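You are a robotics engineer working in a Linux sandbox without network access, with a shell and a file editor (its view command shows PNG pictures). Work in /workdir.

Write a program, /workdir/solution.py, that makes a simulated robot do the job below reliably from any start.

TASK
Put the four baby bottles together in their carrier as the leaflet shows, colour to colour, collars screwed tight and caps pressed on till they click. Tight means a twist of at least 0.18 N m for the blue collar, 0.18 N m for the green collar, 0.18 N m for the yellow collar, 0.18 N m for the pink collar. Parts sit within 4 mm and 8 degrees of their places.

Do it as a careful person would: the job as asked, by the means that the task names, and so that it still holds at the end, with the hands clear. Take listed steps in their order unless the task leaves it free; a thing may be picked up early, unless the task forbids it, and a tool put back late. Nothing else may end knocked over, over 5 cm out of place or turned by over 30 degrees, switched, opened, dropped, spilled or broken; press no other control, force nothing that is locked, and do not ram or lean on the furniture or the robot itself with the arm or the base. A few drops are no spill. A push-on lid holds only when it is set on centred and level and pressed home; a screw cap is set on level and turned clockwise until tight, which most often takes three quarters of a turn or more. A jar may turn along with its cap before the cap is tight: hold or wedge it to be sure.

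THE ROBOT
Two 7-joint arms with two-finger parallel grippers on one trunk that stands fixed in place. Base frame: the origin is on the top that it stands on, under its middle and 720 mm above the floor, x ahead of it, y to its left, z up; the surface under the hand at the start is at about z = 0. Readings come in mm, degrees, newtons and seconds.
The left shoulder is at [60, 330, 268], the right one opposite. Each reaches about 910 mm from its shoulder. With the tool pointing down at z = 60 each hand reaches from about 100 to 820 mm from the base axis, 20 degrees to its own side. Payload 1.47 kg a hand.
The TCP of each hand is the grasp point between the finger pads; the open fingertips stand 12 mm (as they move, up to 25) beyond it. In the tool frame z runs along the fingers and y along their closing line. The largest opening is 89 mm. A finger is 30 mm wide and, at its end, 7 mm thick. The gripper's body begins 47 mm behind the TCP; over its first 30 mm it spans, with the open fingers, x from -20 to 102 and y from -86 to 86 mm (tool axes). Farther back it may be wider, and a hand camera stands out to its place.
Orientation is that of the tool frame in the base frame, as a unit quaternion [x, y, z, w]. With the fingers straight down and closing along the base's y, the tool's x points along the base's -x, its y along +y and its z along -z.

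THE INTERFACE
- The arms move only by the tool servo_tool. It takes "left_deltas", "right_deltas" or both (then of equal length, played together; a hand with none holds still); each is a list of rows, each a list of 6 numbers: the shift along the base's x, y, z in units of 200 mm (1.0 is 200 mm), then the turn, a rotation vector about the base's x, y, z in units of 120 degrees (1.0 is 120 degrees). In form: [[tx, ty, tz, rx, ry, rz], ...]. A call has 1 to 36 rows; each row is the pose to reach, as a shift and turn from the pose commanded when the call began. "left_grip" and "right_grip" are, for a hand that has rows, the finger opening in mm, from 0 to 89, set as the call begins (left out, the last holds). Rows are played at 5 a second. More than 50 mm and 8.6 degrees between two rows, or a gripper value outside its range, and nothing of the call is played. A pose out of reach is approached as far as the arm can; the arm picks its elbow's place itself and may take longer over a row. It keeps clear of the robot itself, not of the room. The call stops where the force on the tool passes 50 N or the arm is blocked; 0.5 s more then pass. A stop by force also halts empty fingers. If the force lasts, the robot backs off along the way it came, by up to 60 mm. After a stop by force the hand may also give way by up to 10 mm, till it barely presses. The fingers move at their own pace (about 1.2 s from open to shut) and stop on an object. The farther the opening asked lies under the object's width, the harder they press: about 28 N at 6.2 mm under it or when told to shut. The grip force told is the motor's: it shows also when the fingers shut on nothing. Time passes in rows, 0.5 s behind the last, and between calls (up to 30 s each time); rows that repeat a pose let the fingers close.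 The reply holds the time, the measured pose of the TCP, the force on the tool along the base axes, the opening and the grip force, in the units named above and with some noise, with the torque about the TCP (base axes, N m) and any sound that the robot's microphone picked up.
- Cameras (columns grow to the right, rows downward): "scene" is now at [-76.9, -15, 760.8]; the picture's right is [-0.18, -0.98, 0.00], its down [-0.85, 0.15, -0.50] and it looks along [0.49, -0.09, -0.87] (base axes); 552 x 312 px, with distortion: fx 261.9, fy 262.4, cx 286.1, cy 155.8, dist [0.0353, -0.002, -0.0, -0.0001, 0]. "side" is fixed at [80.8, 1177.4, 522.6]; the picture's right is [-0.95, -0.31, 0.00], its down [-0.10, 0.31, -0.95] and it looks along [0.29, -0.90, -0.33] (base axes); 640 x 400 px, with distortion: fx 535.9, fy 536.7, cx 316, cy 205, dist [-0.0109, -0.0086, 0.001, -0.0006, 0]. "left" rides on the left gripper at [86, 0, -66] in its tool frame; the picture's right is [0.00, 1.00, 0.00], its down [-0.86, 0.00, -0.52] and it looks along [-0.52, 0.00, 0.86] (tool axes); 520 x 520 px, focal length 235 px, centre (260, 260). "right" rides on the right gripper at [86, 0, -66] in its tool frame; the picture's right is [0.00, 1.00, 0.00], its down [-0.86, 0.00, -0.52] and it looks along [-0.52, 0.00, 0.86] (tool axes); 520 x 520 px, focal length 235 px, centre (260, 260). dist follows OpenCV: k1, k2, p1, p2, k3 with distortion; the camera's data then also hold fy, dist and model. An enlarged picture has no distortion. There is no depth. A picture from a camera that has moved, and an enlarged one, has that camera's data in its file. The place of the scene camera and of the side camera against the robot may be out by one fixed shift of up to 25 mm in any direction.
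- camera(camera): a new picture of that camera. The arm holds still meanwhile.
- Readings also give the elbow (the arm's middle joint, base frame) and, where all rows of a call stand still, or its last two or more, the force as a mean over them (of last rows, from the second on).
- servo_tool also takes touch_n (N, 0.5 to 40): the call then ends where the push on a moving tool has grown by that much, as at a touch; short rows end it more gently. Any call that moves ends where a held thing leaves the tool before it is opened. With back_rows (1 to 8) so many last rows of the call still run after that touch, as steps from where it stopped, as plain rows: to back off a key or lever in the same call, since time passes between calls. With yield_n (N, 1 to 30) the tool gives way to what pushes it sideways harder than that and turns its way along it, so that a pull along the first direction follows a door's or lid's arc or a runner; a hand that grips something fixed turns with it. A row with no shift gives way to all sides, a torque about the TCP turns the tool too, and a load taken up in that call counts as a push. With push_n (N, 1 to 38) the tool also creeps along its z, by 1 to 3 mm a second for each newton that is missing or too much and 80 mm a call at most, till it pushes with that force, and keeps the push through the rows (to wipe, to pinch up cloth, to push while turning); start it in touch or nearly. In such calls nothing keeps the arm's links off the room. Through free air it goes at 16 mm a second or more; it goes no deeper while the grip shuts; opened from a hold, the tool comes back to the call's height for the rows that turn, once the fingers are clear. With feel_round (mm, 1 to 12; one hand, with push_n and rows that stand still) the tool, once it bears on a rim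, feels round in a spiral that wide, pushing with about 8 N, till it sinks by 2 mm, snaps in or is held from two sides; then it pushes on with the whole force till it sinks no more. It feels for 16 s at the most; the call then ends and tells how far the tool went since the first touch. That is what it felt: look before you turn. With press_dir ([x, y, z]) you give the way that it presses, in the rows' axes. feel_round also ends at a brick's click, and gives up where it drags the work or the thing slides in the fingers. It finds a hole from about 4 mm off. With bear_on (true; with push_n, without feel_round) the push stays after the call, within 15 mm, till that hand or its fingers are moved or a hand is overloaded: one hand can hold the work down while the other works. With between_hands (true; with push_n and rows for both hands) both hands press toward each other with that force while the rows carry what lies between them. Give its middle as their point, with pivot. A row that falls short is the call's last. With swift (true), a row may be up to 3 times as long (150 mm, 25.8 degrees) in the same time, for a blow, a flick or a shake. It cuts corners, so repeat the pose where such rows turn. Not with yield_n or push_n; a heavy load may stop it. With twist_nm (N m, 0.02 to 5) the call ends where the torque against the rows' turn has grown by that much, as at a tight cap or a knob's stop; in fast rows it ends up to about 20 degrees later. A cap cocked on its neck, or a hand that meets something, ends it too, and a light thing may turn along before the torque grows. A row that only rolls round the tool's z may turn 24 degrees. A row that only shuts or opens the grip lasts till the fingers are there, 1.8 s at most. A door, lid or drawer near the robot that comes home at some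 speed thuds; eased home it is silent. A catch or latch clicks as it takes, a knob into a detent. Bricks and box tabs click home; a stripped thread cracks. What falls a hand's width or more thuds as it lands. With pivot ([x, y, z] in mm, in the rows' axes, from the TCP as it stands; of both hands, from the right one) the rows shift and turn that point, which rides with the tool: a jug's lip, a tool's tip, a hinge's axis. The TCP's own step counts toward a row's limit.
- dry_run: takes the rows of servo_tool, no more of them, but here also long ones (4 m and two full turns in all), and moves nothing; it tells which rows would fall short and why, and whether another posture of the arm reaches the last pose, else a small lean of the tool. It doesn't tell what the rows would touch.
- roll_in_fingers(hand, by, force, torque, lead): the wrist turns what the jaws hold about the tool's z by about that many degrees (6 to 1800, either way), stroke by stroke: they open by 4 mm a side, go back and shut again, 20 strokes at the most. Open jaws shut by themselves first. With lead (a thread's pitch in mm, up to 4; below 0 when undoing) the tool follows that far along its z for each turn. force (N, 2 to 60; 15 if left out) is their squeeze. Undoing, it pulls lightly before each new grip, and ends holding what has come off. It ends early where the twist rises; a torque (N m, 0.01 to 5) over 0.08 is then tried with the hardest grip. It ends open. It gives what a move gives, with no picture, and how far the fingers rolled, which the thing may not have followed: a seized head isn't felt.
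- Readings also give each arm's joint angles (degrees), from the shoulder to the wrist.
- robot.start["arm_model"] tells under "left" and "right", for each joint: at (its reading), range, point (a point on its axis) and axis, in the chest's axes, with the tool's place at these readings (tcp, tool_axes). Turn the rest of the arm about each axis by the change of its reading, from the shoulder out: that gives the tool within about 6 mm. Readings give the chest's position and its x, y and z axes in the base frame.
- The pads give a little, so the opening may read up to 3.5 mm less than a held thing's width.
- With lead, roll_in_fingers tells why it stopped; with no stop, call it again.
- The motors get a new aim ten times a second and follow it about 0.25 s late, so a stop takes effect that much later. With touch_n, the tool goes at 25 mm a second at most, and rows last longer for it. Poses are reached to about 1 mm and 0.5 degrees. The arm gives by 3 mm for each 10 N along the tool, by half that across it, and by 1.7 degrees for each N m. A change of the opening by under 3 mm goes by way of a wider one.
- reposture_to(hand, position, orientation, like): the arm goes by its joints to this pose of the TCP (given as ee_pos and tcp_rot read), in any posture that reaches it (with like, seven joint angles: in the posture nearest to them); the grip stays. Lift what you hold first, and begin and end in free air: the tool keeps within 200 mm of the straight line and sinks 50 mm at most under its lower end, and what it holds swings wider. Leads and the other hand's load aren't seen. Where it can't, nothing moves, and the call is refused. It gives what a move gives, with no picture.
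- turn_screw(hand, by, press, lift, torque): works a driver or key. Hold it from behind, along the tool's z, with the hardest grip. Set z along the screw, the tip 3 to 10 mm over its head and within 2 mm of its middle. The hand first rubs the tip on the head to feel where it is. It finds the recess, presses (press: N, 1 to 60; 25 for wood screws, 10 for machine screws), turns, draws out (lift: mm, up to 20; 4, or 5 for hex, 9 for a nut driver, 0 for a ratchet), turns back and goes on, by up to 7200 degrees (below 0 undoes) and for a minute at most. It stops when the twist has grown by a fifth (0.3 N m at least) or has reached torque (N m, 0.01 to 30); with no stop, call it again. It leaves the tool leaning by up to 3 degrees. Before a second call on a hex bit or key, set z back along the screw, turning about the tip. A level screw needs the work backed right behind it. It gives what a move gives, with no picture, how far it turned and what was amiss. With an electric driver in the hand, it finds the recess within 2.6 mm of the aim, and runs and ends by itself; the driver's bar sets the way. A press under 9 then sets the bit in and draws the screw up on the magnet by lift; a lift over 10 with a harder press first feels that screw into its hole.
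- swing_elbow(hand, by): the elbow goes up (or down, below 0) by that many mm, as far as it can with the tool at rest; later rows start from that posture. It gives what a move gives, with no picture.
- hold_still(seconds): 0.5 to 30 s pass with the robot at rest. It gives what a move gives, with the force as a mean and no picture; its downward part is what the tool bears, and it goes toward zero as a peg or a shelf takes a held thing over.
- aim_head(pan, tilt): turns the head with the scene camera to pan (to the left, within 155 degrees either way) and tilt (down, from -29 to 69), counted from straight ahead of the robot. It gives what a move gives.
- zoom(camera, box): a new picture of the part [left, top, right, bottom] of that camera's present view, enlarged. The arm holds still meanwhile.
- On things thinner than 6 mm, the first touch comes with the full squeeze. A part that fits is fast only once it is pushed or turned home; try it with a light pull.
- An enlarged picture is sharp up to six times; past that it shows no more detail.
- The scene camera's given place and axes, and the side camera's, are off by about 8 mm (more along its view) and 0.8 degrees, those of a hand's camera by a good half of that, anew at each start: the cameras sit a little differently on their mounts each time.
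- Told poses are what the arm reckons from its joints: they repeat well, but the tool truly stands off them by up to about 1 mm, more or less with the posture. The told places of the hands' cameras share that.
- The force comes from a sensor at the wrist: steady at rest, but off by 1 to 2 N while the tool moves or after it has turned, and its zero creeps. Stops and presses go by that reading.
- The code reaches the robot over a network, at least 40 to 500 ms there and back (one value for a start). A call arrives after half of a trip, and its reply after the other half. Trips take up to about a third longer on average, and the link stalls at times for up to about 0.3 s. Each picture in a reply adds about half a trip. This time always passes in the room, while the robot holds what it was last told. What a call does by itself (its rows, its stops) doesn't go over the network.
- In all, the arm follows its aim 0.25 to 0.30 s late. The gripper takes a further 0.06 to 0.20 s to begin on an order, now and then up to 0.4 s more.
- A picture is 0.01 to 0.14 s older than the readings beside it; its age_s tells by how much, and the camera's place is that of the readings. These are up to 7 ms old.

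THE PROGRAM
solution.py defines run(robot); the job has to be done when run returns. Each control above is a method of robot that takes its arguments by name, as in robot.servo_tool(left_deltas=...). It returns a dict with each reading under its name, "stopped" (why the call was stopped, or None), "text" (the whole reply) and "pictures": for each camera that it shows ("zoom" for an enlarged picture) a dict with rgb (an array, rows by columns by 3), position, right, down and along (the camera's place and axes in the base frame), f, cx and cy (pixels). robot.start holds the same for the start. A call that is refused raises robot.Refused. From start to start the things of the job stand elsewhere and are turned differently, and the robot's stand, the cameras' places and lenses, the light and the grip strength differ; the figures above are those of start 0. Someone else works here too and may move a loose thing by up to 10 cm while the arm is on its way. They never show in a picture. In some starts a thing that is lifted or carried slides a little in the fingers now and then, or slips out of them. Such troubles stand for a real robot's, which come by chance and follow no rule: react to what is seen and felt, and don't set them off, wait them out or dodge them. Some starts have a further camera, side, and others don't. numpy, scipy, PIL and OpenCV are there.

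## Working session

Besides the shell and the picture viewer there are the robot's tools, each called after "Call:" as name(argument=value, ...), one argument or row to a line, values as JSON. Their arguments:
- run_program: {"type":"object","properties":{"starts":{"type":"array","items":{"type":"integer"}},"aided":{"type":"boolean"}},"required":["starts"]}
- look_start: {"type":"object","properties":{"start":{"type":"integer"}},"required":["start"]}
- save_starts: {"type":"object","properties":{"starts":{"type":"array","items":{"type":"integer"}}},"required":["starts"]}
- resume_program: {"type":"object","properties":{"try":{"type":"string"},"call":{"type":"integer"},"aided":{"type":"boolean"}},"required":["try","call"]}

Start 0 reads:
clock: 0.0
left_ee_pos: [378.6, 100.6, 351.9]
left_tcp_rot: [0.001, 1.0, 0.0, 0.0]
left_contact_force: [0.0, 0.0, 0.0]
left_moment: [0.0, 0.0, 0.0]
left_gripper_width: 88.8
left_gripper_force: 0.0
left_joint angles: [43.2, -16.6, -6.3, 113.5, -1.8, 83.0, -142.7]
left_elbow: [39.1, 356.8, 564.0]
right_ee_pos: [344.7, -185.5, 356.8]
right_tcp_rot: [0.0, 1.0, -0.001, 0.0]
right_contact_force: [0.0, 0.0, 0.0]
right_moment: [0.0, 0.0, 0.0]
right_gripper_width: 88.8
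right_gripper_force: 0.0
right_joint angles: [61.6, -34.4, -24.2, 123.5, -13.4, 88.7, -138.3]
right_elbow: [19.1, -450.8, 537.0]
chest position: [0.0, 0.2, 268.1]
chest axes: [[1.0, 0.0, 0.0], [0.0, 1.0, 0.0], [0.0, 0.0, 1.0]]
head pan, tilt: [-10.2, 60.0]
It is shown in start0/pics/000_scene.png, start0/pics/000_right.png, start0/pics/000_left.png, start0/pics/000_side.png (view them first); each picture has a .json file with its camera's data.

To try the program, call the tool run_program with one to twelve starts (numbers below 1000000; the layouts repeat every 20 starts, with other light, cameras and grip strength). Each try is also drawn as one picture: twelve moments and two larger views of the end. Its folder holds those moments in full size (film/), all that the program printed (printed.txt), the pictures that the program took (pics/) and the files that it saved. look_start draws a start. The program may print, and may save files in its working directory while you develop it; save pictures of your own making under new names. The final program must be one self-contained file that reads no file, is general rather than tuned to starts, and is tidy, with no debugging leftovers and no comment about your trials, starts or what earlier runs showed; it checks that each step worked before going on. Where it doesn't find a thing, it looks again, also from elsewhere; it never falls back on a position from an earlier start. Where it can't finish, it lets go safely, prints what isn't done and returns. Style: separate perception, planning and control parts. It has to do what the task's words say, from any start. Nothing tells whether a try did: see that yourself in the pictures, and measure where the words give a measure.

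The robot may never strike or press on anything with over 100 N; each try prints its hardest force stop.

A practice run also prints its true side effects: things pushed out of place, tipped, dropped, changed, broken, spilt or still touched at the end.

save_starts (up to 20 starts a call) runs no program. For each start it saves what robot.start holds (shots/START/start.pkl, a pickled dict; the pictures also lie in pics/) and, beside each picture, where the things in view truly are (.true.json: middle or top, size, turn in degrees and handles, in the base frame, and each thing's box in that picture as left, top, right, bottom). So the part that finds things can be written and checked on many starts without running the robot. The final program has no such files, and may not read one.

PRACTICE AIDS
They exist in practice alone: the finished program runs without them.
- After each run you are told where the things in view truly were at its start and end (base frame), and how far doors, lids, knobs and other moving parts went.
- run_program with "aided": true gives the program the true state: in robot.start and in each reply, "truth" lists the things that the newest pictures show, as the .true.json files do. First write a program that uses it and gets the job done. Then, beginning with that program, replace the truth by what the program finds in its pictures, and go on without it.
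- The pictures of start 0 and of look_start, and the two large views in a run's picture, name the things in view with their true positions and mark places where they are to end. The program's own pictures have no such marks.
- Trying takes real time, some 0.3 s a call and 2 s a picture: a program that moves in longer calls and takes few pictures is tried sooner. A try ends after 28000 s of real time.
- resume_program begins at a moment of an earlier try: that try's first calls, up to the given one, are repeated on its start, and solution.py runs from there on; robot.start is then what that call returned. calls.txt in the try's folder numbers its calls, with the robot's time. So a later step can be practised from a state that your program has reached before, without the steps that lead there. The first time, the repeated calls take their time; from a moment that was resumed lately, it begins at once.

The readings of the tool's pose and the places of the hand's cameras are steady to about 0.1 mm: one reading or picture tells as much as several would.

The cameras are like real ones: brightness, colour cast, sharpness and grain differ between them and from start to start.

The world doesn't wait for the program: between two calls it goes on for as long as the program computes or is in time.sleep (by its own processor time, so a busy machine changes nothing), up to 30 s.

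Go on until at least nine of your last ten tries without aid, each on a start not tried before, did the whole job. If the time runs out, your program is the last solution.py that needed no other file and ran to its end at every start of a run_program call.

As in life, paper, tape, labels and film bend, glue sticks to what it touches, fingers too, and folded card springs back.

```bash
cd /workdir; ls -laR . | head -60; cat start0/pics/*.json; nproc; free -g; python3 -c "import sys, numpy, scipy, cv2, PIL; print(sys.version, numpy.__version__, scipy.__version__, cv2.__version__)"
```

```text
.:
total 16
drwxr-xr-x  4 agent agent 4096 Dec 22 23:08 .
drwxr-xr-x 22 root  root  4096 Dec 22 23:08 ..
drwxr-xr-x  2 agent agent 4096 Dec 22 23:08 pics
drwxr-xr-x  3 agent agent 4096 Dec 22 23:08 start0

./pics:
total 8
drwxr-xr-x 2 agent agent 4096 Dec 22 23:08 .
drwxr-xr-x 4 agent agent 4096 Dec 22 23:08 ..

./start0:
total 12
drwxr-xr-x 3 agent agent 4096 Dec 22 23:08 .
drwxr-xr-x 4 agent agent 4096 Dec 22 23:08 ..
drwxr-xr-x 2 agent agent 4096 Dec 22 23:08 pics

./start0/pics:
total 1352
drwxr-xr-x 2 agent agent   4096 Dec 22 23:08 .
drwxr-xr-x 3 agent agent   4096 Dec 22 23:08 ..
-rw-r--r-- 1 agent agent    192 Jan  1  1970 000_left.json
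-rw-r--r-- 1 agent agent 359497 Jan  1  1970 000_left.png
-rw-r--r-- 1 agent agent    194 Jan  1  1970 000_right.json
-rw-r--r-- 1 agent agent 394540 Jan  1  1970 000_right.png
-rw-r--r-- 1 agent agent    268 Jan  1  1970 000_scene.json
-rw-r--r-- 1 agent agent 272530 Jan  1  1970 000_scene.png
-rw-r--r-- 1 agent agent    273 Jan  1  1970 000_side.json
-rw-r--r-- 1 agent agent 325789 Jan  1  1970 000_side.png
{"position": [292.1, 101.3, 418.8], "right": [0.0013, 1.0, 0.0012], "down": [0.8557, -0.0017, 0.5175], "along": [0.5175, 0.0004, -0.8557], "f": 235.3, "cx": 260.0, "cy": 260.0, "age_s": 0.048}{"position": [258.3, -186.2, 423.0], "right": [0.0001, 1.0, 0.0001], "down": [0.8557, -0.0001, 0.5175], "along": [0.5175, -0.0001, -0.8557], "f": 235.3, "cx": 260.0, "cy": 260.0, "age_s": 0.032}{"position": [-76.9, -15.0, 760.8], "right": [-0.1768, -0.9842, 0.0], "down": [-0.8524, 0.1531, -0.5], "along": [0.4922, -0.0884, -0.866], "f": 261.9, "cx": 286.1, "cy": 155.8, "fy": 262.4, "dist": [0.0353, -0.002, -0.0, -0.0001, 0], "model": "radial", "age_s": 0.032}{"position": [80.8, 1177.4, 522.6], "right": [-0.9507, -0.3101, 0.0], "down": [-0.1009, 0.3093, -0.9456], "along": [0.2932, -0.899, -0.3253], "f": 535.9, "cx": 316.0, "cy": 205.0, "fy": 536.7, "dist": [-0.0109, -0.0086, 0.001, -0.0006, 0], "model": "radial", "age_s": 0.04}2
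               total        used        free      shared  buff/cache   available
Mem:               3           0           3           0           0           3
Swap:              0           0           0
3.13.15 (main, Aug  5 2026, 12:25:43) [GCC 15.3.0] 2.3.5 1.16.1 4.12.0
```

View /workdir/start0/pics/000_scene.png

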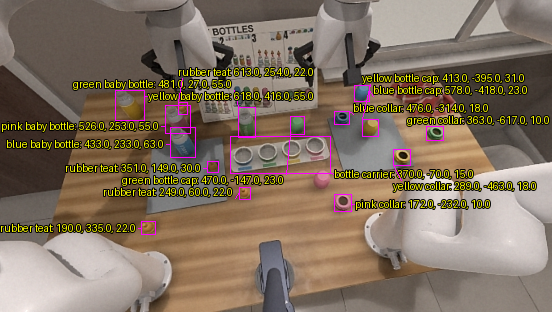

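View /workdir/start0/pics/000_right.png

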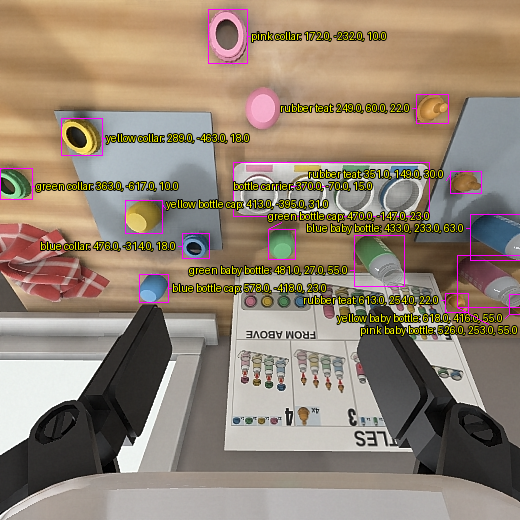

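View /workdir/start0/pics/000_left.png

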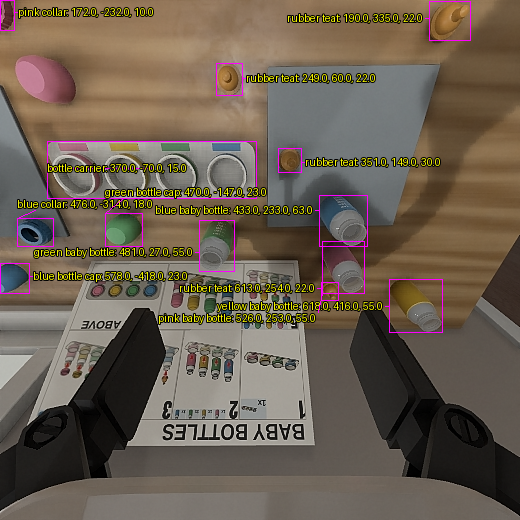

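View /workdir/start0/pics/000_side.png

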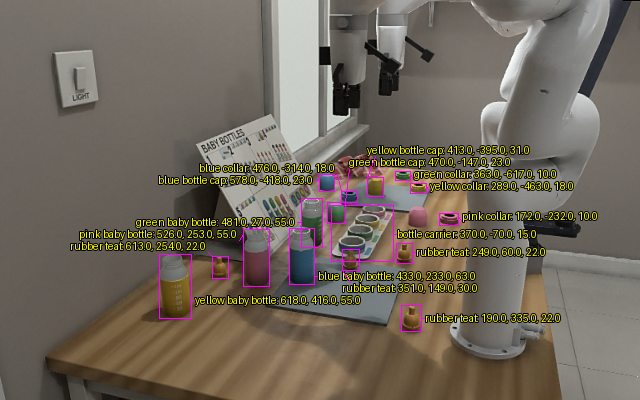

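Call:
save_starts(
  starts=[0,1,2,3,4,5,6,7,8,9,10,11,12,13,14,15,16,17,18,19],
)

```text
shots/0: start.pkl, pics/000_scene.true.json, pics/000_right.true.json, pics/000_left.true.json, pics/000_side.true.json
shots/1: start.pkl, pics/000_scene.true.json, pics/000_right.true.json, pics/000_left.true.json, pics/000_side.true.json
shots/2: start.pkl, pics/000_scene.true.json, pics/000_right.true.json, pics/000_left.true.json, pics/000_side.true.json
shots/3: start.pkl, pics/000_scene.true.json, pics/000_right.true.json, pics/000_left.true.json, pics/000_side.true.json
shots/4: start.pkl, pics/000_scene.true.json, pics/000_right.true.json, pics/000_left.true.json, pics/000_side.true.json
shots/5: start.pkl, pics/000_scene.true.json, pics/000_right.true.json, pics/000_left.true.json, pics/000_side.true.json
shots/6: start.pkl, pics/000_scene.true.json, pics/000_right.true.json, pics/000_left.true.json, pics/000_side.true.json
shots/7: start.pkl, pics/000_scene.true.json, pics/000_right.true.json, pics/000_left.true.json, pics/000_side.true.json
shots/8: start.pkl, pics/000_scene.true.json, pics/000_right.true.json, pics/000_left.true.json, pics/000_side.true.json
shots/9: start.pkl, pics/000_scene.true.json, pics/000_right.true.json, pics/000_left.true.json, pics/000_side.true.json
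shots/10: start.pkl, pics/000_scene.true.json, pics/000_right.true.json, pics/000_left.true.json, pics/000_side.true.json
shots/11: start.pkl, pics/000_scene.true.json, pics/000_right.true.json, pics/000_left.true.json, pics/000_side.true.json
shots/12: start.pkl, pics/000_scene.true.json, pics/000_right.true.json, pics/000_left.true.json, pics/000_side.true.json
shots/13: start.pkl, pics/000_scene.true.json, pics/000_right.true.json, pics/000_left.true.json, pics/000_side.true.json
shots/14: start.pkl, pics/000_scene.true.json, pics/000_right.true.json, pics/000_left.true.json, pics/000_side.true.json
shots/15: start.pkl, pics/000_scene.true.json, pics/000_right.true.json, pics/000_left.true.json, pics/000_side.true.json
shots/16: start.pkl, pics/000_scene.true.json, pics/000_right.true.json, pics/000_left.true.json, pics/000_side.true.json
shots/17: start.pkl, pics/000_scene.true.json, pics/000_right.true.json, pics/000_left.true.json, pics/000_side.true.json
shots/18: start.pkl, pics/000_scene.true.json, pics/000_right.true.json, pics/000_left.true.json, pics/000_side.true.json
shots/19: start.pkl, pics/000_scene.true.json, pics/000_right.true.json, pics/000_left.true.json, pics/000_side.true.json
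```

```bash
cd /workdir; ls -la shots/0 shots/0/pics; cat shots/0/pics/000_scene.true.json; echo; python3 -c "
import pickle
d=pickle.load(open('shots/0/start.pkl','rb'))
for k,v in d.items():
    if k=='pictures':
        for c,p in v.items(): print(c,{a:(b if a!='rgb' else b.shape) for a,b in p.items()})
    else: print(k,':',v)
"
```

```text
shots/0:
total 2860
drwxr-xr-x  3 agent agent    4096 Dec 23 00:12 .
drwxr-xr-x 22 agent agent    4096 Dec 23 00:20 ..
drwxr-xr-x  2 agent agent    4096 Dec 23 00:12 pics
-rw-r--r--  1 agent agent 2912401 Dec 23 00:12 start.pkl

shots/0/pics:
total 1328
drwxr-xr-x 2 agent agent   4096 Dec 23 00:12 .
drwxr-xr-x 3 agent agent   4096 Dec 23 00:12 ..
-rw-r--r-- 1 agent agent    192 Jan  1  1970 000_left.json
-rw-r--r-- 1 agent agent 351637 Jan  1  1970 000_left.png
-rw-r--r-- 1 agent agent   2634 Jan  1  1970 000_left.true.json
-rw-r--r-- 1 agent agent    194 Jan  1  1970 000_right.json
-rw-r--r-- 1 agent agent 386341 Jan  1  1970 000_right.png
-rw-r--r-- 1 agent agent   2701 Jan  1  1970 000_right.true.json
-rw-r--r-- 1 agent agent    268 Jan  1  1970 000_scene.json
-rw-r--r-- 1 agent agent 261212 Jan  1  1970 000_scene.png
-rw-r--r-- 1 agent agent   2736 Jan  1  1970 000_scene.true.json
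-rw-r--r-- 1 agent agent    273 Jan  1  1970 000_side.json
-rw-r--r-- 1 agent agent 313419 Jan  1  1970 000_side.png
-rw-r--r-- 1 agent agent   2738 Jan  1  1970 000_side.true.json
{"time_s": 0.0, "things": [{"name": "bottle carrier", "centre": [370.0, -70.0, 15.0], "size": [330.0, 90.0, 30.0], "yaw": -90.0, "tilt": 0, "foot_top_z": [0.0, 30.0], "box": [230, 136, 330, 173]}, {"name": "blue baby bottle", "centre": [433.0, 233.0, 63.0], "size": [51.0, 51.0, 110.0], "yaw": -89.0, "tilt": 0, "foot_top_z": [8.0, 118.0], "box": [170, 127, 195, 157]}, {"name": "rubber teat", "centre": [249.0, 60.0, 22.0], "size": [35.0, 35.0, 44.0], "yaw": 76.0, "tilt": 0, "foot_top_z": [0.0, 44.0], "box": [239, 187, 250, 199]}, {"name": "green baby bottle", "centre": [481.0, 27.0, 55.0], "size": [51.0, 51.0, 110.0], "yaw": -108.0, "tilt": 0, "foot_top_z": [0.0, 110.0], "box": [238, 107, 255, 137]}, {"name": "rubber teat", "centre": [351.0, 149.0, 30.0], "size": [35.0, 35.0, 44.0], "yaw": 91.0, "tilt": 0, "foot_top_z": [8.0, 52.0], "box": [207, 161, 218, 172]}, {"name": "yellow baby bottle", "centre": [618.0, 416.0, 55.0], "size": [51.0, 51.0, 110.0], "yaw": -140.0, "tilt": 0, "foot_top_z": [0.0, 110.0], "box": [115, 90, 144, 120]}, {"name": "rubber teat", "centre": [613.0, 254.0, 22.0], "size": [35.0, 35.0, 44.0], "yaw": 170.0, "tilt": 0, "foot_top_z": [0.0, 44.0], "box": [178, 102, 187, 114]}, {"name": "pink baby bottle", "centre": [526.0, 253.0, 55.0], "size": [51.0, 51.0, 110.0], "yaw": 10.0, "tilt": 0, "foot_top_z": [0.0, 110.0], "box": [165, 105, 190, 133]}, {"name": "rubber teat", "centre": [190.0, 335.0, 22.0], "size": [35.0, 35.0, 44.0], "yaw": -169.0, "tilt": 0, "foot_top_z": [0.0, 44.0], "box": [141, 221, 155, 234]}, {"name": "blue collar", "centre": [476.0, -314.0, 18.0], "size": [50.0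, 50.0, 19.0], "yaw": -9.0, "tilt": 0, "foot_top_z": [8.0, 27.0], "box": [334, 111, 349, 124]}, {"name": "blue bottle cap", "centre": [578.0, -418.0, 23.0], "size": [50.0, 50.0, 46.0], "yaw": -44.0, "tilt": 0, "foot_top_z": [0.0, 46.0], "box": [354, 85, 369, 101]}, {"name": "green collar", "centre": [363.0, -617.0, 10.0], "size": [50.0, 50.0, 19.0], "yaw": -90.0, "tilt": 0, "foot_top_z": [0.0, 19.0], "box": [426, 126, 443, 140]}, {"name": "green bottle cap", "centre": [470.0, -147.0, 23.0], "size": [50.0, 50.0, 46.0], "yaw": -23.0, "tilt": 0, "foot_top_z": [0.0, 46.0], "box": [290, 116, 304, 134]}, {"name": "yellow collar", "centre": [289.0, -463.0, 18.0], "size": [50.0, 50.0, 19.0], "yaw": 90.0, "tilt": 0, "foot_top_z": [8.0, 27.0], "box": [393, 149, 410, 165]}, {"name": "yellow bottle cap", "centre": [413.0, -395.0, 31.0], "size": [50.0, 50.0, 46.0], "yaw": -31.0, "tilt": 0, "foot_top_z": [8.0, 54.0], "box": [362, 119, 378, 136]}, {"name": "pink collar", "centre": [172.0, -232.0, 10.0], "size": [50.0, 50.0, 19.0], "yaw": 49.0, "tilt": 0, "foot_top_z": [0.0, 19.0], "box": [334, 194, 351, 211]}]}
stopped : None
text : clock: 0.0
left_ee_pos: [378.6, 100.6, 351.9]
left_tcp_rot: [0.001, 1.0, 0.0, 0.0]
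left_contact_force: [0.0, 0.0, 0.0]
left_moment: [0.0, 0.0, 0.0]
left_gripper_width: 88.8
left_gripper_force: 0.0
left_joint angles: [43.2, -16.6, -6.3, 113.5, -1.8, 83.0, -142.7]
left_elbow: [39.1, 356.8, 564.0]
right_ee_pos: [344.7, -185.5, 356.8]
right_tcp_rot: [0.0, 1.0, -0.001, 0.0]
right_contact_force: [0.0, 0.0, 0.0]
right_moment: [0.0, 0.0, 0.0]
right_gripper_width: 88.8
right_gripper_force: 0.0
right_joint angles: [61.6, -34.4, -24.2, 123.5, -13.4, 88.7, -138.3]
right_elbow: [19.1, -450.8, 537.0]
chest position: [0.0, 0.2, 268.1]
chest axes: [[1.0, 0.0, 0.0], [0.0, 1.0, 0.0], [0.0, 0.0, 1.0]]
head pan, tilt: [-10.2, 60.0]
clock : 0.0
left_ee_pos : [378.6, 100.6, 351.9]
left_tcp_rot : [0.001, 1.0, 0.0, 0.0]
left_contact_force : [0.0, 0.0, 0.0]
left_moment : [0.0, 0.0, 0.0]
left_gripper_width : 88.8
left_gripper_force : 0.0
left_joint angles : [43.2, -16.6, -6.3, 113.5, -1.8, 83.0, -142.7]
left_elbow : [39.1, 356.8, 564.0]
right_ee_pos : [344.7, -185.5, 356.8]
right_tcp_rot : [0.0, 1.0, -0.001, 0.0]
right_contact_force : [0.0, 0.0, 0.0]
right_moment : [0.0, 0.0, 0.0]
right_gripper_width : 88.8
right_gripper_force : 0.0
right_joint angles : [61.6, -34.4, -24.2, 123.5, -13.4, 88.7, -138.3]
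right_elbow : [19.1, -450.8, 537.0]
chest position : [0.0, 0.2, 268.1]
chest axes : [[1.0, 0.0, 0.0], [0.0, 1.0, 0.0], [0.0, 0.0, 1.0]]
head pan, tilt : [-10.2, 60.0]
scene {'position': array([-76.9, -15. , 760.8]), 'right': array([-0.1768, -0.9842,  0.    ]), 'down': array([-0.8524,  0.1531, -0.5   ]), 'along': array([ 0.4922, -0.0884, -0.866 ]), 'f': 261.9, 'cx': 286.1, 'cy': 155.8, 'fy': 262.4, 'dist': array([ 0.0353, -0.002 , -0.    , -0.0001,  0.    ]), 'model': 'radial', 'age_s': 0.032, 'rgb': (312, 552, 3)}
right {'position': array([ 258.3, -186.2,  423. ]), 'right': array([1.e-04, 1.e+00, 1.e-04]), 'down': array([ 8.557e-01, -1.000e-04,  5.175e-01]), 'along': array([ 5.175e-01, -1.000e-04, -8.557e-01]), 'f': 235.3, 'cx': 260.0, 'cy': 260.0, 'age_s': 0.032, 'rgb': (520, 520, 3)}
left {'position': array([292.1, 101.3, 418.8]), 'right': array([0.0013, 1.    , 0.0012]), 'down': array([ 0.8557, -0.0017,  0.5175]), 'along': array([ 5.175e-01,  4.000e-04, -8.557e-01]), 'f': 235.3, 'cx': 260.0, 'cy': 260.0, 'age_s': 0.048, 'rgb': (520, 520, 3)}
side {'position': array([  80.8, 1177.4,  522.6]), 'right': array([-0.9507, -0.3101,  0.    ]), 'down': array([-0.1009,  0.3093, -0.9456]), 'along': array([ 0.2932, -0.899 , -0.3253]), 'f': 535.9, 'cx': 316.0, 'cy': 205.0, 'fy': 536.7, 'dist': array([-0.0109, -0.0086,  0.001 , -0.0006,  0.    ]), 'model': 'radial', 'age_s': 0.04, 'rgb': (400, 640, 3)}
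arm_model : {'left': {'at': [43.2, -16.57, -6.27, 113.52, -1.78, 82.96, -142.68], 'range': [[-175.0, 175.0], [-116.0, 118.0], [-175.0, 175.0], [-3.0, 181.0], [-175.0, 175.0], [-95.0, 178.0], [-175.0, 175.0]], 'point': [[60.0, 330.0, 0.0], [60.0, 330.0, 0.0], [-0.9, 387.2, 280.9], [39.5, 357.1, 295.7], [318.5, 146.8, 330.6], [318.5, 146.8, 330.6], [378.8, 100.6, 233.6]], 'axis': [[0.0, 0.0, -1.0], [0.6845, 0.729, 0.0], [0.2079, -0.1953, -0.9585], [0.6042, 0.7963, -0.0311], [-0.7883, 0.6029, 0.1226], [0.6075, 0.7943, -0.0004], [0.0002, 0.0003, 1.0]], 'slides': [False, False, False, False, False, False, False], 'tcp': [378.8, 100.6, 83.8], 'tool_axes': [[-1.0, 0.0015, 0.0002], [0.0015, 1.0, -0.0003], [-0.0002, -0.0003, -1.0]]}, 'right': {'at': [61.63, -34.45, -24.16, 123.47, -13.43, 88.65, -138.31], 'range': [[-175.0, 175.0], [-116.0, 118.0], [-175.0, 175.0], [-3.0, 181.0], [-175.0, 175.0], [-95.0, 178.0], [-175.0, 175.0]], 'point': [[60.0, -330.0, 0.0], [60.0, -330.0, 0.0], [-18.7, -475.8, 241.7], [18.9, -451.3, 268.8], [288.0, -235.9, 335.8], [288.0, -235.9, 335.8], [344.8, -185.4, 238.8]], 'axis': [[0.0, 0.0, 1.0], [-0.8799, 0.4751, 0.0], [-0.2687, -0.4977, 0.8247], [-0.6425, 0.7305, 0.2315], [0.7468, 0.6646, -0.0243], [-0.6648, 0.747, -0.0007], [-0.0001, -0.001, -1.0]], 'slides': [False, False, False, False, False, False, False], 'tcp': [344.8, -185.6, 89.0], 'tool_axes': [[-1.0, 0.0003, 0.0001], [0.0003, 1.0, -0.001], [-0.0001, -0.001, -1.0]]}}
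```

```bash
cd /workdir; mkdir -p view; cat > tools.py <<'E'
import numpy as np, cv2, json, pickle, glob
from PIL import Image
def montage(files, cols, out, scale=1.0, labels=None):
    ims=[np.array(Image.open(f).convert('RGB')) if isinstance(f,str) else f for f in files]
    ims=[cv2.resize(i,None,fx=scale,fy=scale,interpolation=cv2.INTER_CUBIC if scale>1 else cv2.INTER_AREA) if scale!=1 else i.copy() for i in ims]
    h=max(i.shape[0] for i in ims); w=max(i.shape[1] for i in ims)
    rows=(len(ims)+cols-1)//cols
    M=np.zeros((rows*h,cols*w,3),np.uint8)
    for k,i in enumerate(ims):
        i=np.ascontiguousarray(i)
        if labels is not None: cv2.putText(i,str(labels[k]),(3,14),cv2.FONT_HERSHEY_SIMPLEX,0.5,(255,255,0),1)
        r,c=divmod(k,cols); M[r*h:r*h+i.shape[0],c*w:c*w+i.shape[1]]=i
    Image.fromarray(M).save(out)
E
python3 -c "
from tools import *
for j in range(0,20,10):
    montage([f'shots/{i}/pics/000_scene.png' for i in range(j,j+10)],3,f'view/scene{j}.png',1.0,list(range(j,j+10)))
for i in range(20):
    T={}
    for c in ['scene','left','right','side']:
        try: th=json.load(open(f'shots/{i}/pics/000_{c}.true.json'))['things']
        except: continue
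        for t in th: T[(t['name'],tuple(t['centre']))]=t
    d=pickle.load(open(f'shots/{i}/start.pkl','rb'))
    print(i,len(T),d['left_ee_pos'],d['right_ee_pos'],d['chest position'],d['head pan, tilt'],list(d['pictures']))
    for k in sorted(T): print('    ',k,T[k]['size'],T[k]['yaw'],T[k]['tilt'],T[k]['foot_top_z'])
" > view/all.txt; grep -v '^  ' view/all.txt; grep carrier view/all.txt; head -60 view/all.txt
```

```text
0 16 [378.6, 100.6, 351.9] [344.7, -185.5, 356.8] [0.0, 0.2, 268.1] [-10.2, 60.0] ['scene', 'right', 'left', 'side']
1 16 [360.3, 154.4, 344.4] [368.0, -134.5, 306.8] [-0.2, -0.0, 268.0] [3.8, 58.9] ['scene', 'right', 'left', 'side']
2 16 [437.0, 154.1, 270.1] [419.2, -196.0, 313.2] [-0.0, 0.1, 267.9] [2.5, 63.1] ['scene', 'right', 'left', 'side']
3 16 [438.7, 147.5, 263.2] [437.4, -248.4, 266.6] [0.1, -0.0, 267.8] [-3.8, 60.9] ['scene', 'right', 'left', 'side']
4 16 [390.5, 29.3, 325.8] [485.1, -323.0, 271.5] [-0.1, -0.1, 268.2] [-1.0, 62.1] ['scene', 'right', 'left', 'side']
5 16 [462.3, -7.2, 346.5] [371.7, -383.3, 321.9] [-0.0, 0.2, 268.1] [-11.4, 63.6] ['scene', 'right', 'left', 'side']
6 16 [462.8, -11.2, 327.0] [341.5, -461.5, 279.4] [-0.0, -0.0, 268.1] [-16.4, 60.8] ['scene', 'right', 'left', 'side']
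7 16 [429.8, 171.7, 253.2] [427.1, -178.4, 253.7] [0.0, -0.1, 268.0] [-0.3, 60.1] ['scene', 'right', 'left', 'side']
8 16 [430.4, 170.9, 285.0] [413.2, -208.7, 294.2] [0.0, -0.2, 268.0] [-3.9, 68.6] ['scene', 'right', 'left', 'side']
9 16 [448.6, 114.4, 265.8] [424.1, -184.5, 274.1] [0.1, -0.1, 268.2] [-1.0, 60.0] ['scene', 'right', 'left', 'side']
10 16 [461.8, 34.6, 229.1] [346.5, -306.7, 359.0] [0.0, -0.1, 268.0] [-10.3, 59.9] ['scene', 'right', 'left', 'side']
11 16 [534.3, 19.6, 283.1] [429.1, -392.8, 318.1] [-0.0, -0.2, 268.0] [-4.3, 58.8] ['scene', 'right', 'left', 'side']
12 16 [368.9, 130.5, 343.8] [432.5, -162.6, 265.7] [0.1, 0.3, 267.8] [-0.4, 63.2] ['scene', 'right', 'left', 'side']
13 16 [438.8, 299.6, 255.3] [482.3, -118.7, 284.9] [0.2, -0.1, 268.0] [2.5, 57.2] ['scene', 'right', 'left', 'side']
14 16 [461.4, 39.5, 229.4] [368.7, -279.6, 358.4] [0.0, -0.0, 267.9] [-12.7, 59.7] ['scene', 'right', 'left', 'side']
15 16 [422.6, 188.0, 250.4] [411.5, -213.1, 255.6] [-0.1, -0.1, 268.1] [-3.1, 57.9] ['scene', 'right', 'left', 'side']
16 16 [380.8, 92.4, 351.1] [381.6, -261.3, 311.1] [-0.1, -0.0, 267.9] [-0.9, 58.8] ['scene', 'right', 'left', 'side']
17 16 [423.5, 185.5, 305.7] [409.5, -215.7, 294.6] [0.1, -0.0, 268.1] [-1.1, 59.8] ['scene', 'right', 'left', 'side']
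18 16 [423.7, 185.4, 300.2] [348.2, -179.1, 352.8] [0.1, -0.0, 267.9] [-3.4, 59.2] ['scene', 'right', 'left', 'side']
19 16 [527.1, 11.0, 277.9] [403.3, -497.8, 261.0] [-0.0, 0.2, 268.2] [-12.6, 59.8] ['scene', 'right', 'left', 'side']
     ('bottle carrier', (370.0, -70.0, 15.0)) [330.0, 90.0, 30.0] -90.0 0 [0.0, 30.0]
     ('bottle carrier', (370.0, 130.0, 15.0)) [330.0, 90.0, 30.0] -90.0 0 [0.0, 30.0]
     ('bottle carrier', (325.0, -22.0, 15.0)) [330.0, 90.0, 30.0] -90.0 0 [0.0, 30.0]
     ('bottle carrier', (370.0, 30.0, 15.0)) [330.0, 90.0, 30.0] -90.0 0 [0.0, 30.0]
     ('bottle carrier', (257.0, 41.0, 15.0)) [330.0, 90.0, 30.0] -92.0 0 [0.0, 30.0]
     ('bottle carrier', (374.0, -59.0, 15.0)) [330.0, 90.0, 30.0] -95.0 0 [0.0, 30.0]
     ('bottle carrier', (373.0, -118.0, 15.0)) [330.0, 90.0, 30.0] -92.0 0 [0.0, 30.0]
     ('bottle carrier', (363.0, 15.0, 15.0)) [330.0, 90.0, 30.0] -95.0 0 [0.0, 30.0]
     ('bottle carrier', (239.0, -27.0, 15.0)) [330.0, 90.0, 30.0] -94.0 0 [0.0, 30.0]
     ('bottle carrier', (353.0, 16.0, 15.0)) [330.0, 90.0, 30.0] -88.0 0 [0.0, 30.0]
     ('bottle carrier', (365.0, -70.0, 15.0)) [330.0, 90.0, 30.0] -89.0 0 [0.0, 30.0]
     ('bottle carrier', (370.0, -20.0, 15.0)) [330.0, 90.0, 30.0] -90.0 0 [0.0, 30.0]
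     ('bottle carrier', (297.0, -37.0, 15.0)) [330.0, 90.0, 30.0] -90.0 0 [0.0, 30.0]
     ('bottle carrier', (359.0, 13.0, 15.0)) [330.0, 90.0, 30.0] -90.0 0 [0.0, 30.0]
     ('bottle carrier', (374.0, -185.0, 15.0)) [330.0, 90.0, 30.0] -91.0 0 [0.0, 30.0]
     ('bottle carrier', (355.0, -20.0, 15.0)) [330.0, 90.0, 30.0] -97.0 0 [0.0, 30.0]
     ('bottle carrier', (358.0, -24.0, 15.0)) [330.0, 90.0, 30.0] -84.0 0 [0.0, 30.0]
     ('bottle carrier', (320.0, 30.0, 15.0)) [330.0, 90.0, 30.0] -90.0 0 [0.0, 30.0]
     ('bottle carrier', (376.0, 33.0, 15.0)) [330.0, 90.0, 30.0] -90.0 0 [0.0, 30.0]
     ('bottle carrier', (370.0, -70.0, 15.0)) [330.0, 90.0, 30.0] -90.0 0 [0.0, 30.0]
0 16 [378.6, 100.6, 351.9] [344.7, -185.5, 356.8] [0.0, 0.2, 268.1] [-10.2, 60.0] ['scene', 'right', 'left', 'side']
     ('blue baby bottle', (433.0, 233.0, 63.0)) [51.0, 51.0, 110.0] -89.0 0 [8.0, 118.0]
     ('blue bottle cap', (578.0, -418.0, 23.0)) [50.0, 50.0, 46.0] -44.0 0 [0.0, 46.0]
     ('blue collar', (476.0, -314.0, 18.0)) [50.0, 50.0, 19.0] -9.0 0 [8.0, 27.0]
     ('bottle carrier', (370.0, -70.0, 15.0)) [330.0, 90.0, 30.0] -90.0 0 [0.0, 30.0]
     ('green baby bottle', (481.0, 27.0, 55.0)) [51.0, 51.0, 110.0] -108.0 0 [0.0, 110.0]
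     ('green bottle cap', (470.0, -147.0, 23.0)) [50.0, 50.0, 46.0] -23.0 0 [0.0, 46.0]
     ('green collar', (363.0, -617.0, 10.0)) [50.0, 50.0, 19.0] -90.0 0 [0.0, 19.0]
     ('pink baby bottle', (526.0, 253.0, 55.0)) [51.0, 51.0, 110.0] 10.0 0 [0.0, 110.0]
     ('pink collar', (172.0, -232.0, 10.0)) [50.0, 50.0, 19.0] 49.0 0 [0.0, 19.0]
     ('rubber teat', (190.0, 335.0, 22.0)) [35.0, 35.0, 44.0] -169.0 0 [0.0, 44.0]
     ('rubber teat', (249.0, 60.0, 22.0)) [35.0, 35.0, 44.0] 76.0 0 [0.0, 44.0]
     ('rubber teat', (351.0, 149.0, 30.0)) [35.0, 35.0, 44.0] 91.0 0 [8.0, 52.0]
     ('rubber teat', (613.0, 254.0, 22.0)) [35.0, 35.0, 44.0] 170.0 0 [0.0, 44.0]
     ('yellow baby bottle', (618.0, 416.0, 55.0)) [51.0, 51.0, 110.0] -140.0 0 [0.0, 110.0]
     ('yellow bottle cap', (413.0, -395.0, 31.0)) [50.0, 50.0, 46.0] -31.0 0 [8.0, 54.0]
     ('yellow collar', (289.0, -463.0, 18.0)) [50.0, 50.0, 19.0] 90.0 0 [8.0, 27.0]
1 16 [360.3, 154.4, 344.4] [368.0, -134.5, 306.8] [-0.2, -0.0, 268.0] [3.8, 58.9] ['scene', 'right', 'left', 'side']
     ('blue baby bottle', (574.0, 514.0, 25.0)) [51.0, 51.0, 110.0] -90.0 90 [-9.0, 60.0]
     ('blue bottle cap', (370.0, -107.0, 31.0)) [50.0, 50.0, 46.0] 90.0 0 [8.0, 54.0]
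     ('blue collar', (575.0, -278.0, 10.0)) [50.0, 50.0, 19.0] -179.0 0 [0.0, 19.0]
     ('bottle carrier', (370.0, 130.0, 15.0)) [330.0, 90.0, 30.0] -90.0 0 [0.0, 30.0]
     ('green baby bottle', (495.0, 300.0, 55.0)) [51.0, 51.0, 110.0] 62.0 0 [0.0, 110.0]
     ('green bottle cap', (334.0, -384.0, 23.0)) [50.0, 50.0, 46.0] 71.0 0 [0.0, 46.0]
     ('green collar', (481.0, 100.0, 10.0)) [50.0, 50.0, 19.0] 3.0 0 [0.0, 19.0]
     ('pink baby bottle', (390.0, 536.0, 63.0)) [51.0, 51.0, 110.0] -97.0 0 [8.0, 118.0]
     ('pink collar', (409.0, -258.0, 18.0)) [50.0, 50.0, 19.0] 148.0 0 [8.0, 27.0]
     ('rubber teat', (184.0, 509.0, 22.0)) [35.0, 35.0, 44.0] -88.0 0 [0.0, 44.0]
     ('rubber teat', (220.0, 253.0, 22.0)) [35.0, 35.0, 44.0] -60.0 0 [0.0, 44.0]
     ('rubber teat', (370.0, 371.0, 30.0)) [35.0, 35.0, 44.0] 83.0 0 [8.0, 52.0]
     ('rubber teat', (380.0, 453.0, 30.0)) [35.0, 35.0, 44.0] 83.0 0 [8.0, 52.0]
     ('yellow baby bottle', (499.0, 552.0, 63.0)) [51.0, 51.0, 110.0] 33.0 0 [8.0, 118.0]
     ('yellow bottle cap', (563.0, -121.0, 23.0)) [50.0, 50.0, 46.0] -5.0 0 [0.0, 46.0]
     ('yellow collar', (287.0, -273.0, 18.0)) [50.0, 50.0, 19.0] 90.0 0 [8.0, 27.0]
2 16 [437.0, 154.1, 270.1] [419.2, -196.0, 313.2] [-0.0, 0.1, 267.9] [2.5, 63.1] ['scene', 'right', 'left', 'side']
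     ('blue baby bottle', (379.0, 285.0, 63.0)) [51.0, 51.0, 110.0] -105.0 0 [8.0, 118.0]
     ('blue bottle cap', (223.0, -147.0, 23.0)) [50.0, 50.0, 46.0] -81.0 0 [0.0, 46.0]
     ('blue collar', (237.0, -257.0, 18.0)) [50.0, 50.0, 19.0] 90.0 0 [8.0, 27.0]
     ('bottle carrier', (325.0, -22.0, 15.0)) [330.0, 90.0, 30.0] -90.0 0 [0.0, 30.0]
     ('green baby bottle', (485.0, 358.0, 55.0)) [51.0, 51.0, 110.0] 95.0 0 [0.0, 110.0]
     ('green bottle cap', (511.0, -268.0, 23.0)) [50.0, 50.0, 46.0] 158.0 0 [0.0, 46.0]
     ('green collar', (453.0, -433.0, 14.0)) [50.0, 50.0, 19.0] 14.0 12 [-1.0, 30.0]
     ('pink baby bottle', (302.0, 381.0, 63.0)) [51.0, 51.0, 110.0] -90.0 0 [8.0, 118.0]
     ('pink collar', (429.0, -515.0, 10.0)) [50.0, 50.0, 19.0] 49.0 0 [0.0, 19.0]
     ('rubber teat', (60.0, 183.0, 22.0)) [35.0, 35.0, 44.0] -100.0 0 [0.0, 44.0]
     ('rubber teat', (191.0, 139.0, 22.0)) [35.0, 35.0, 44.0] -27.0 0 [0.0, 44.0]
     ('rubber teat', (219.0, 381.0, 30.0)) [35.0, 35.0, 44.0] 90.0 0 [8.0, 52.0]
     ('rubber teat', (533.0, 426.0, 22.0)) [35.0, 35.0, 44.0] -51.0 0 [0.0, 44.0]
     ('yellow baby bottle', (388.0, 461.0, 55.0)) [51.0, 51.0, 110.0] -75.0 0 [0.0, 110.0]
     ('yellow bottle cap', (441.0, -38.0, 23.0)) [50.0, 50.0, 46.0] -104.0 0 [0.0, 46.0]
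     ('yellow collar', (323.0, -348.0, 18.0)) [50.0, 50.0, 19.0] -97.0 0 [8.0, 27.0]
3 16 [438.7, 147.5, 263.2] [437.4, -248.4, 266.6] [0.1, -0.0, 267.8] [-3.8, 60.9] ['scene', 'right', 'left', 'side']
     ('blue baby bottle', (482.0, 120.0, 55.0)) [51.0, 51.0, 110.0] 23.0 0 [0.0, 110.0]
     ('blue bottle cap', (302.0, -476.0, 23.0)) [50.0, 50.0, 46.0] 6.0 0 [0.0, 46.0]
     ('blue collar', (176.0, -176.0, 10.0)) [50.0, 50.0, 19.0] 90.0 0 [0.0, 19.0]
     ('bottle carrier', (370.0, 30.0, 15.0)) [330.0, 90.0, 30.0] -90.0 0 [0.0, 30.0]
     ('green baby bottle', (483.0, -2.0, 55.0)) [51.0, 51.0, 110.0] -117.0 0 [0.0, 110.0]
     ('green bottle cap', (418.0, -221.0, 31.0)) [50.0, 50.0, 46.0] 45.0 0 [8.0, 54.0]
     ('green collar', (446.0, -313.0, 18.0)) [50.0, 50.0, 19.0] -77.0 0 [8.0, 27.0]
     ('pink baby bottle', (370.0, 433.0, 63.0)) [51.0, 51.0, 110.0] -90.0 0 [8.0, 118.0]
```

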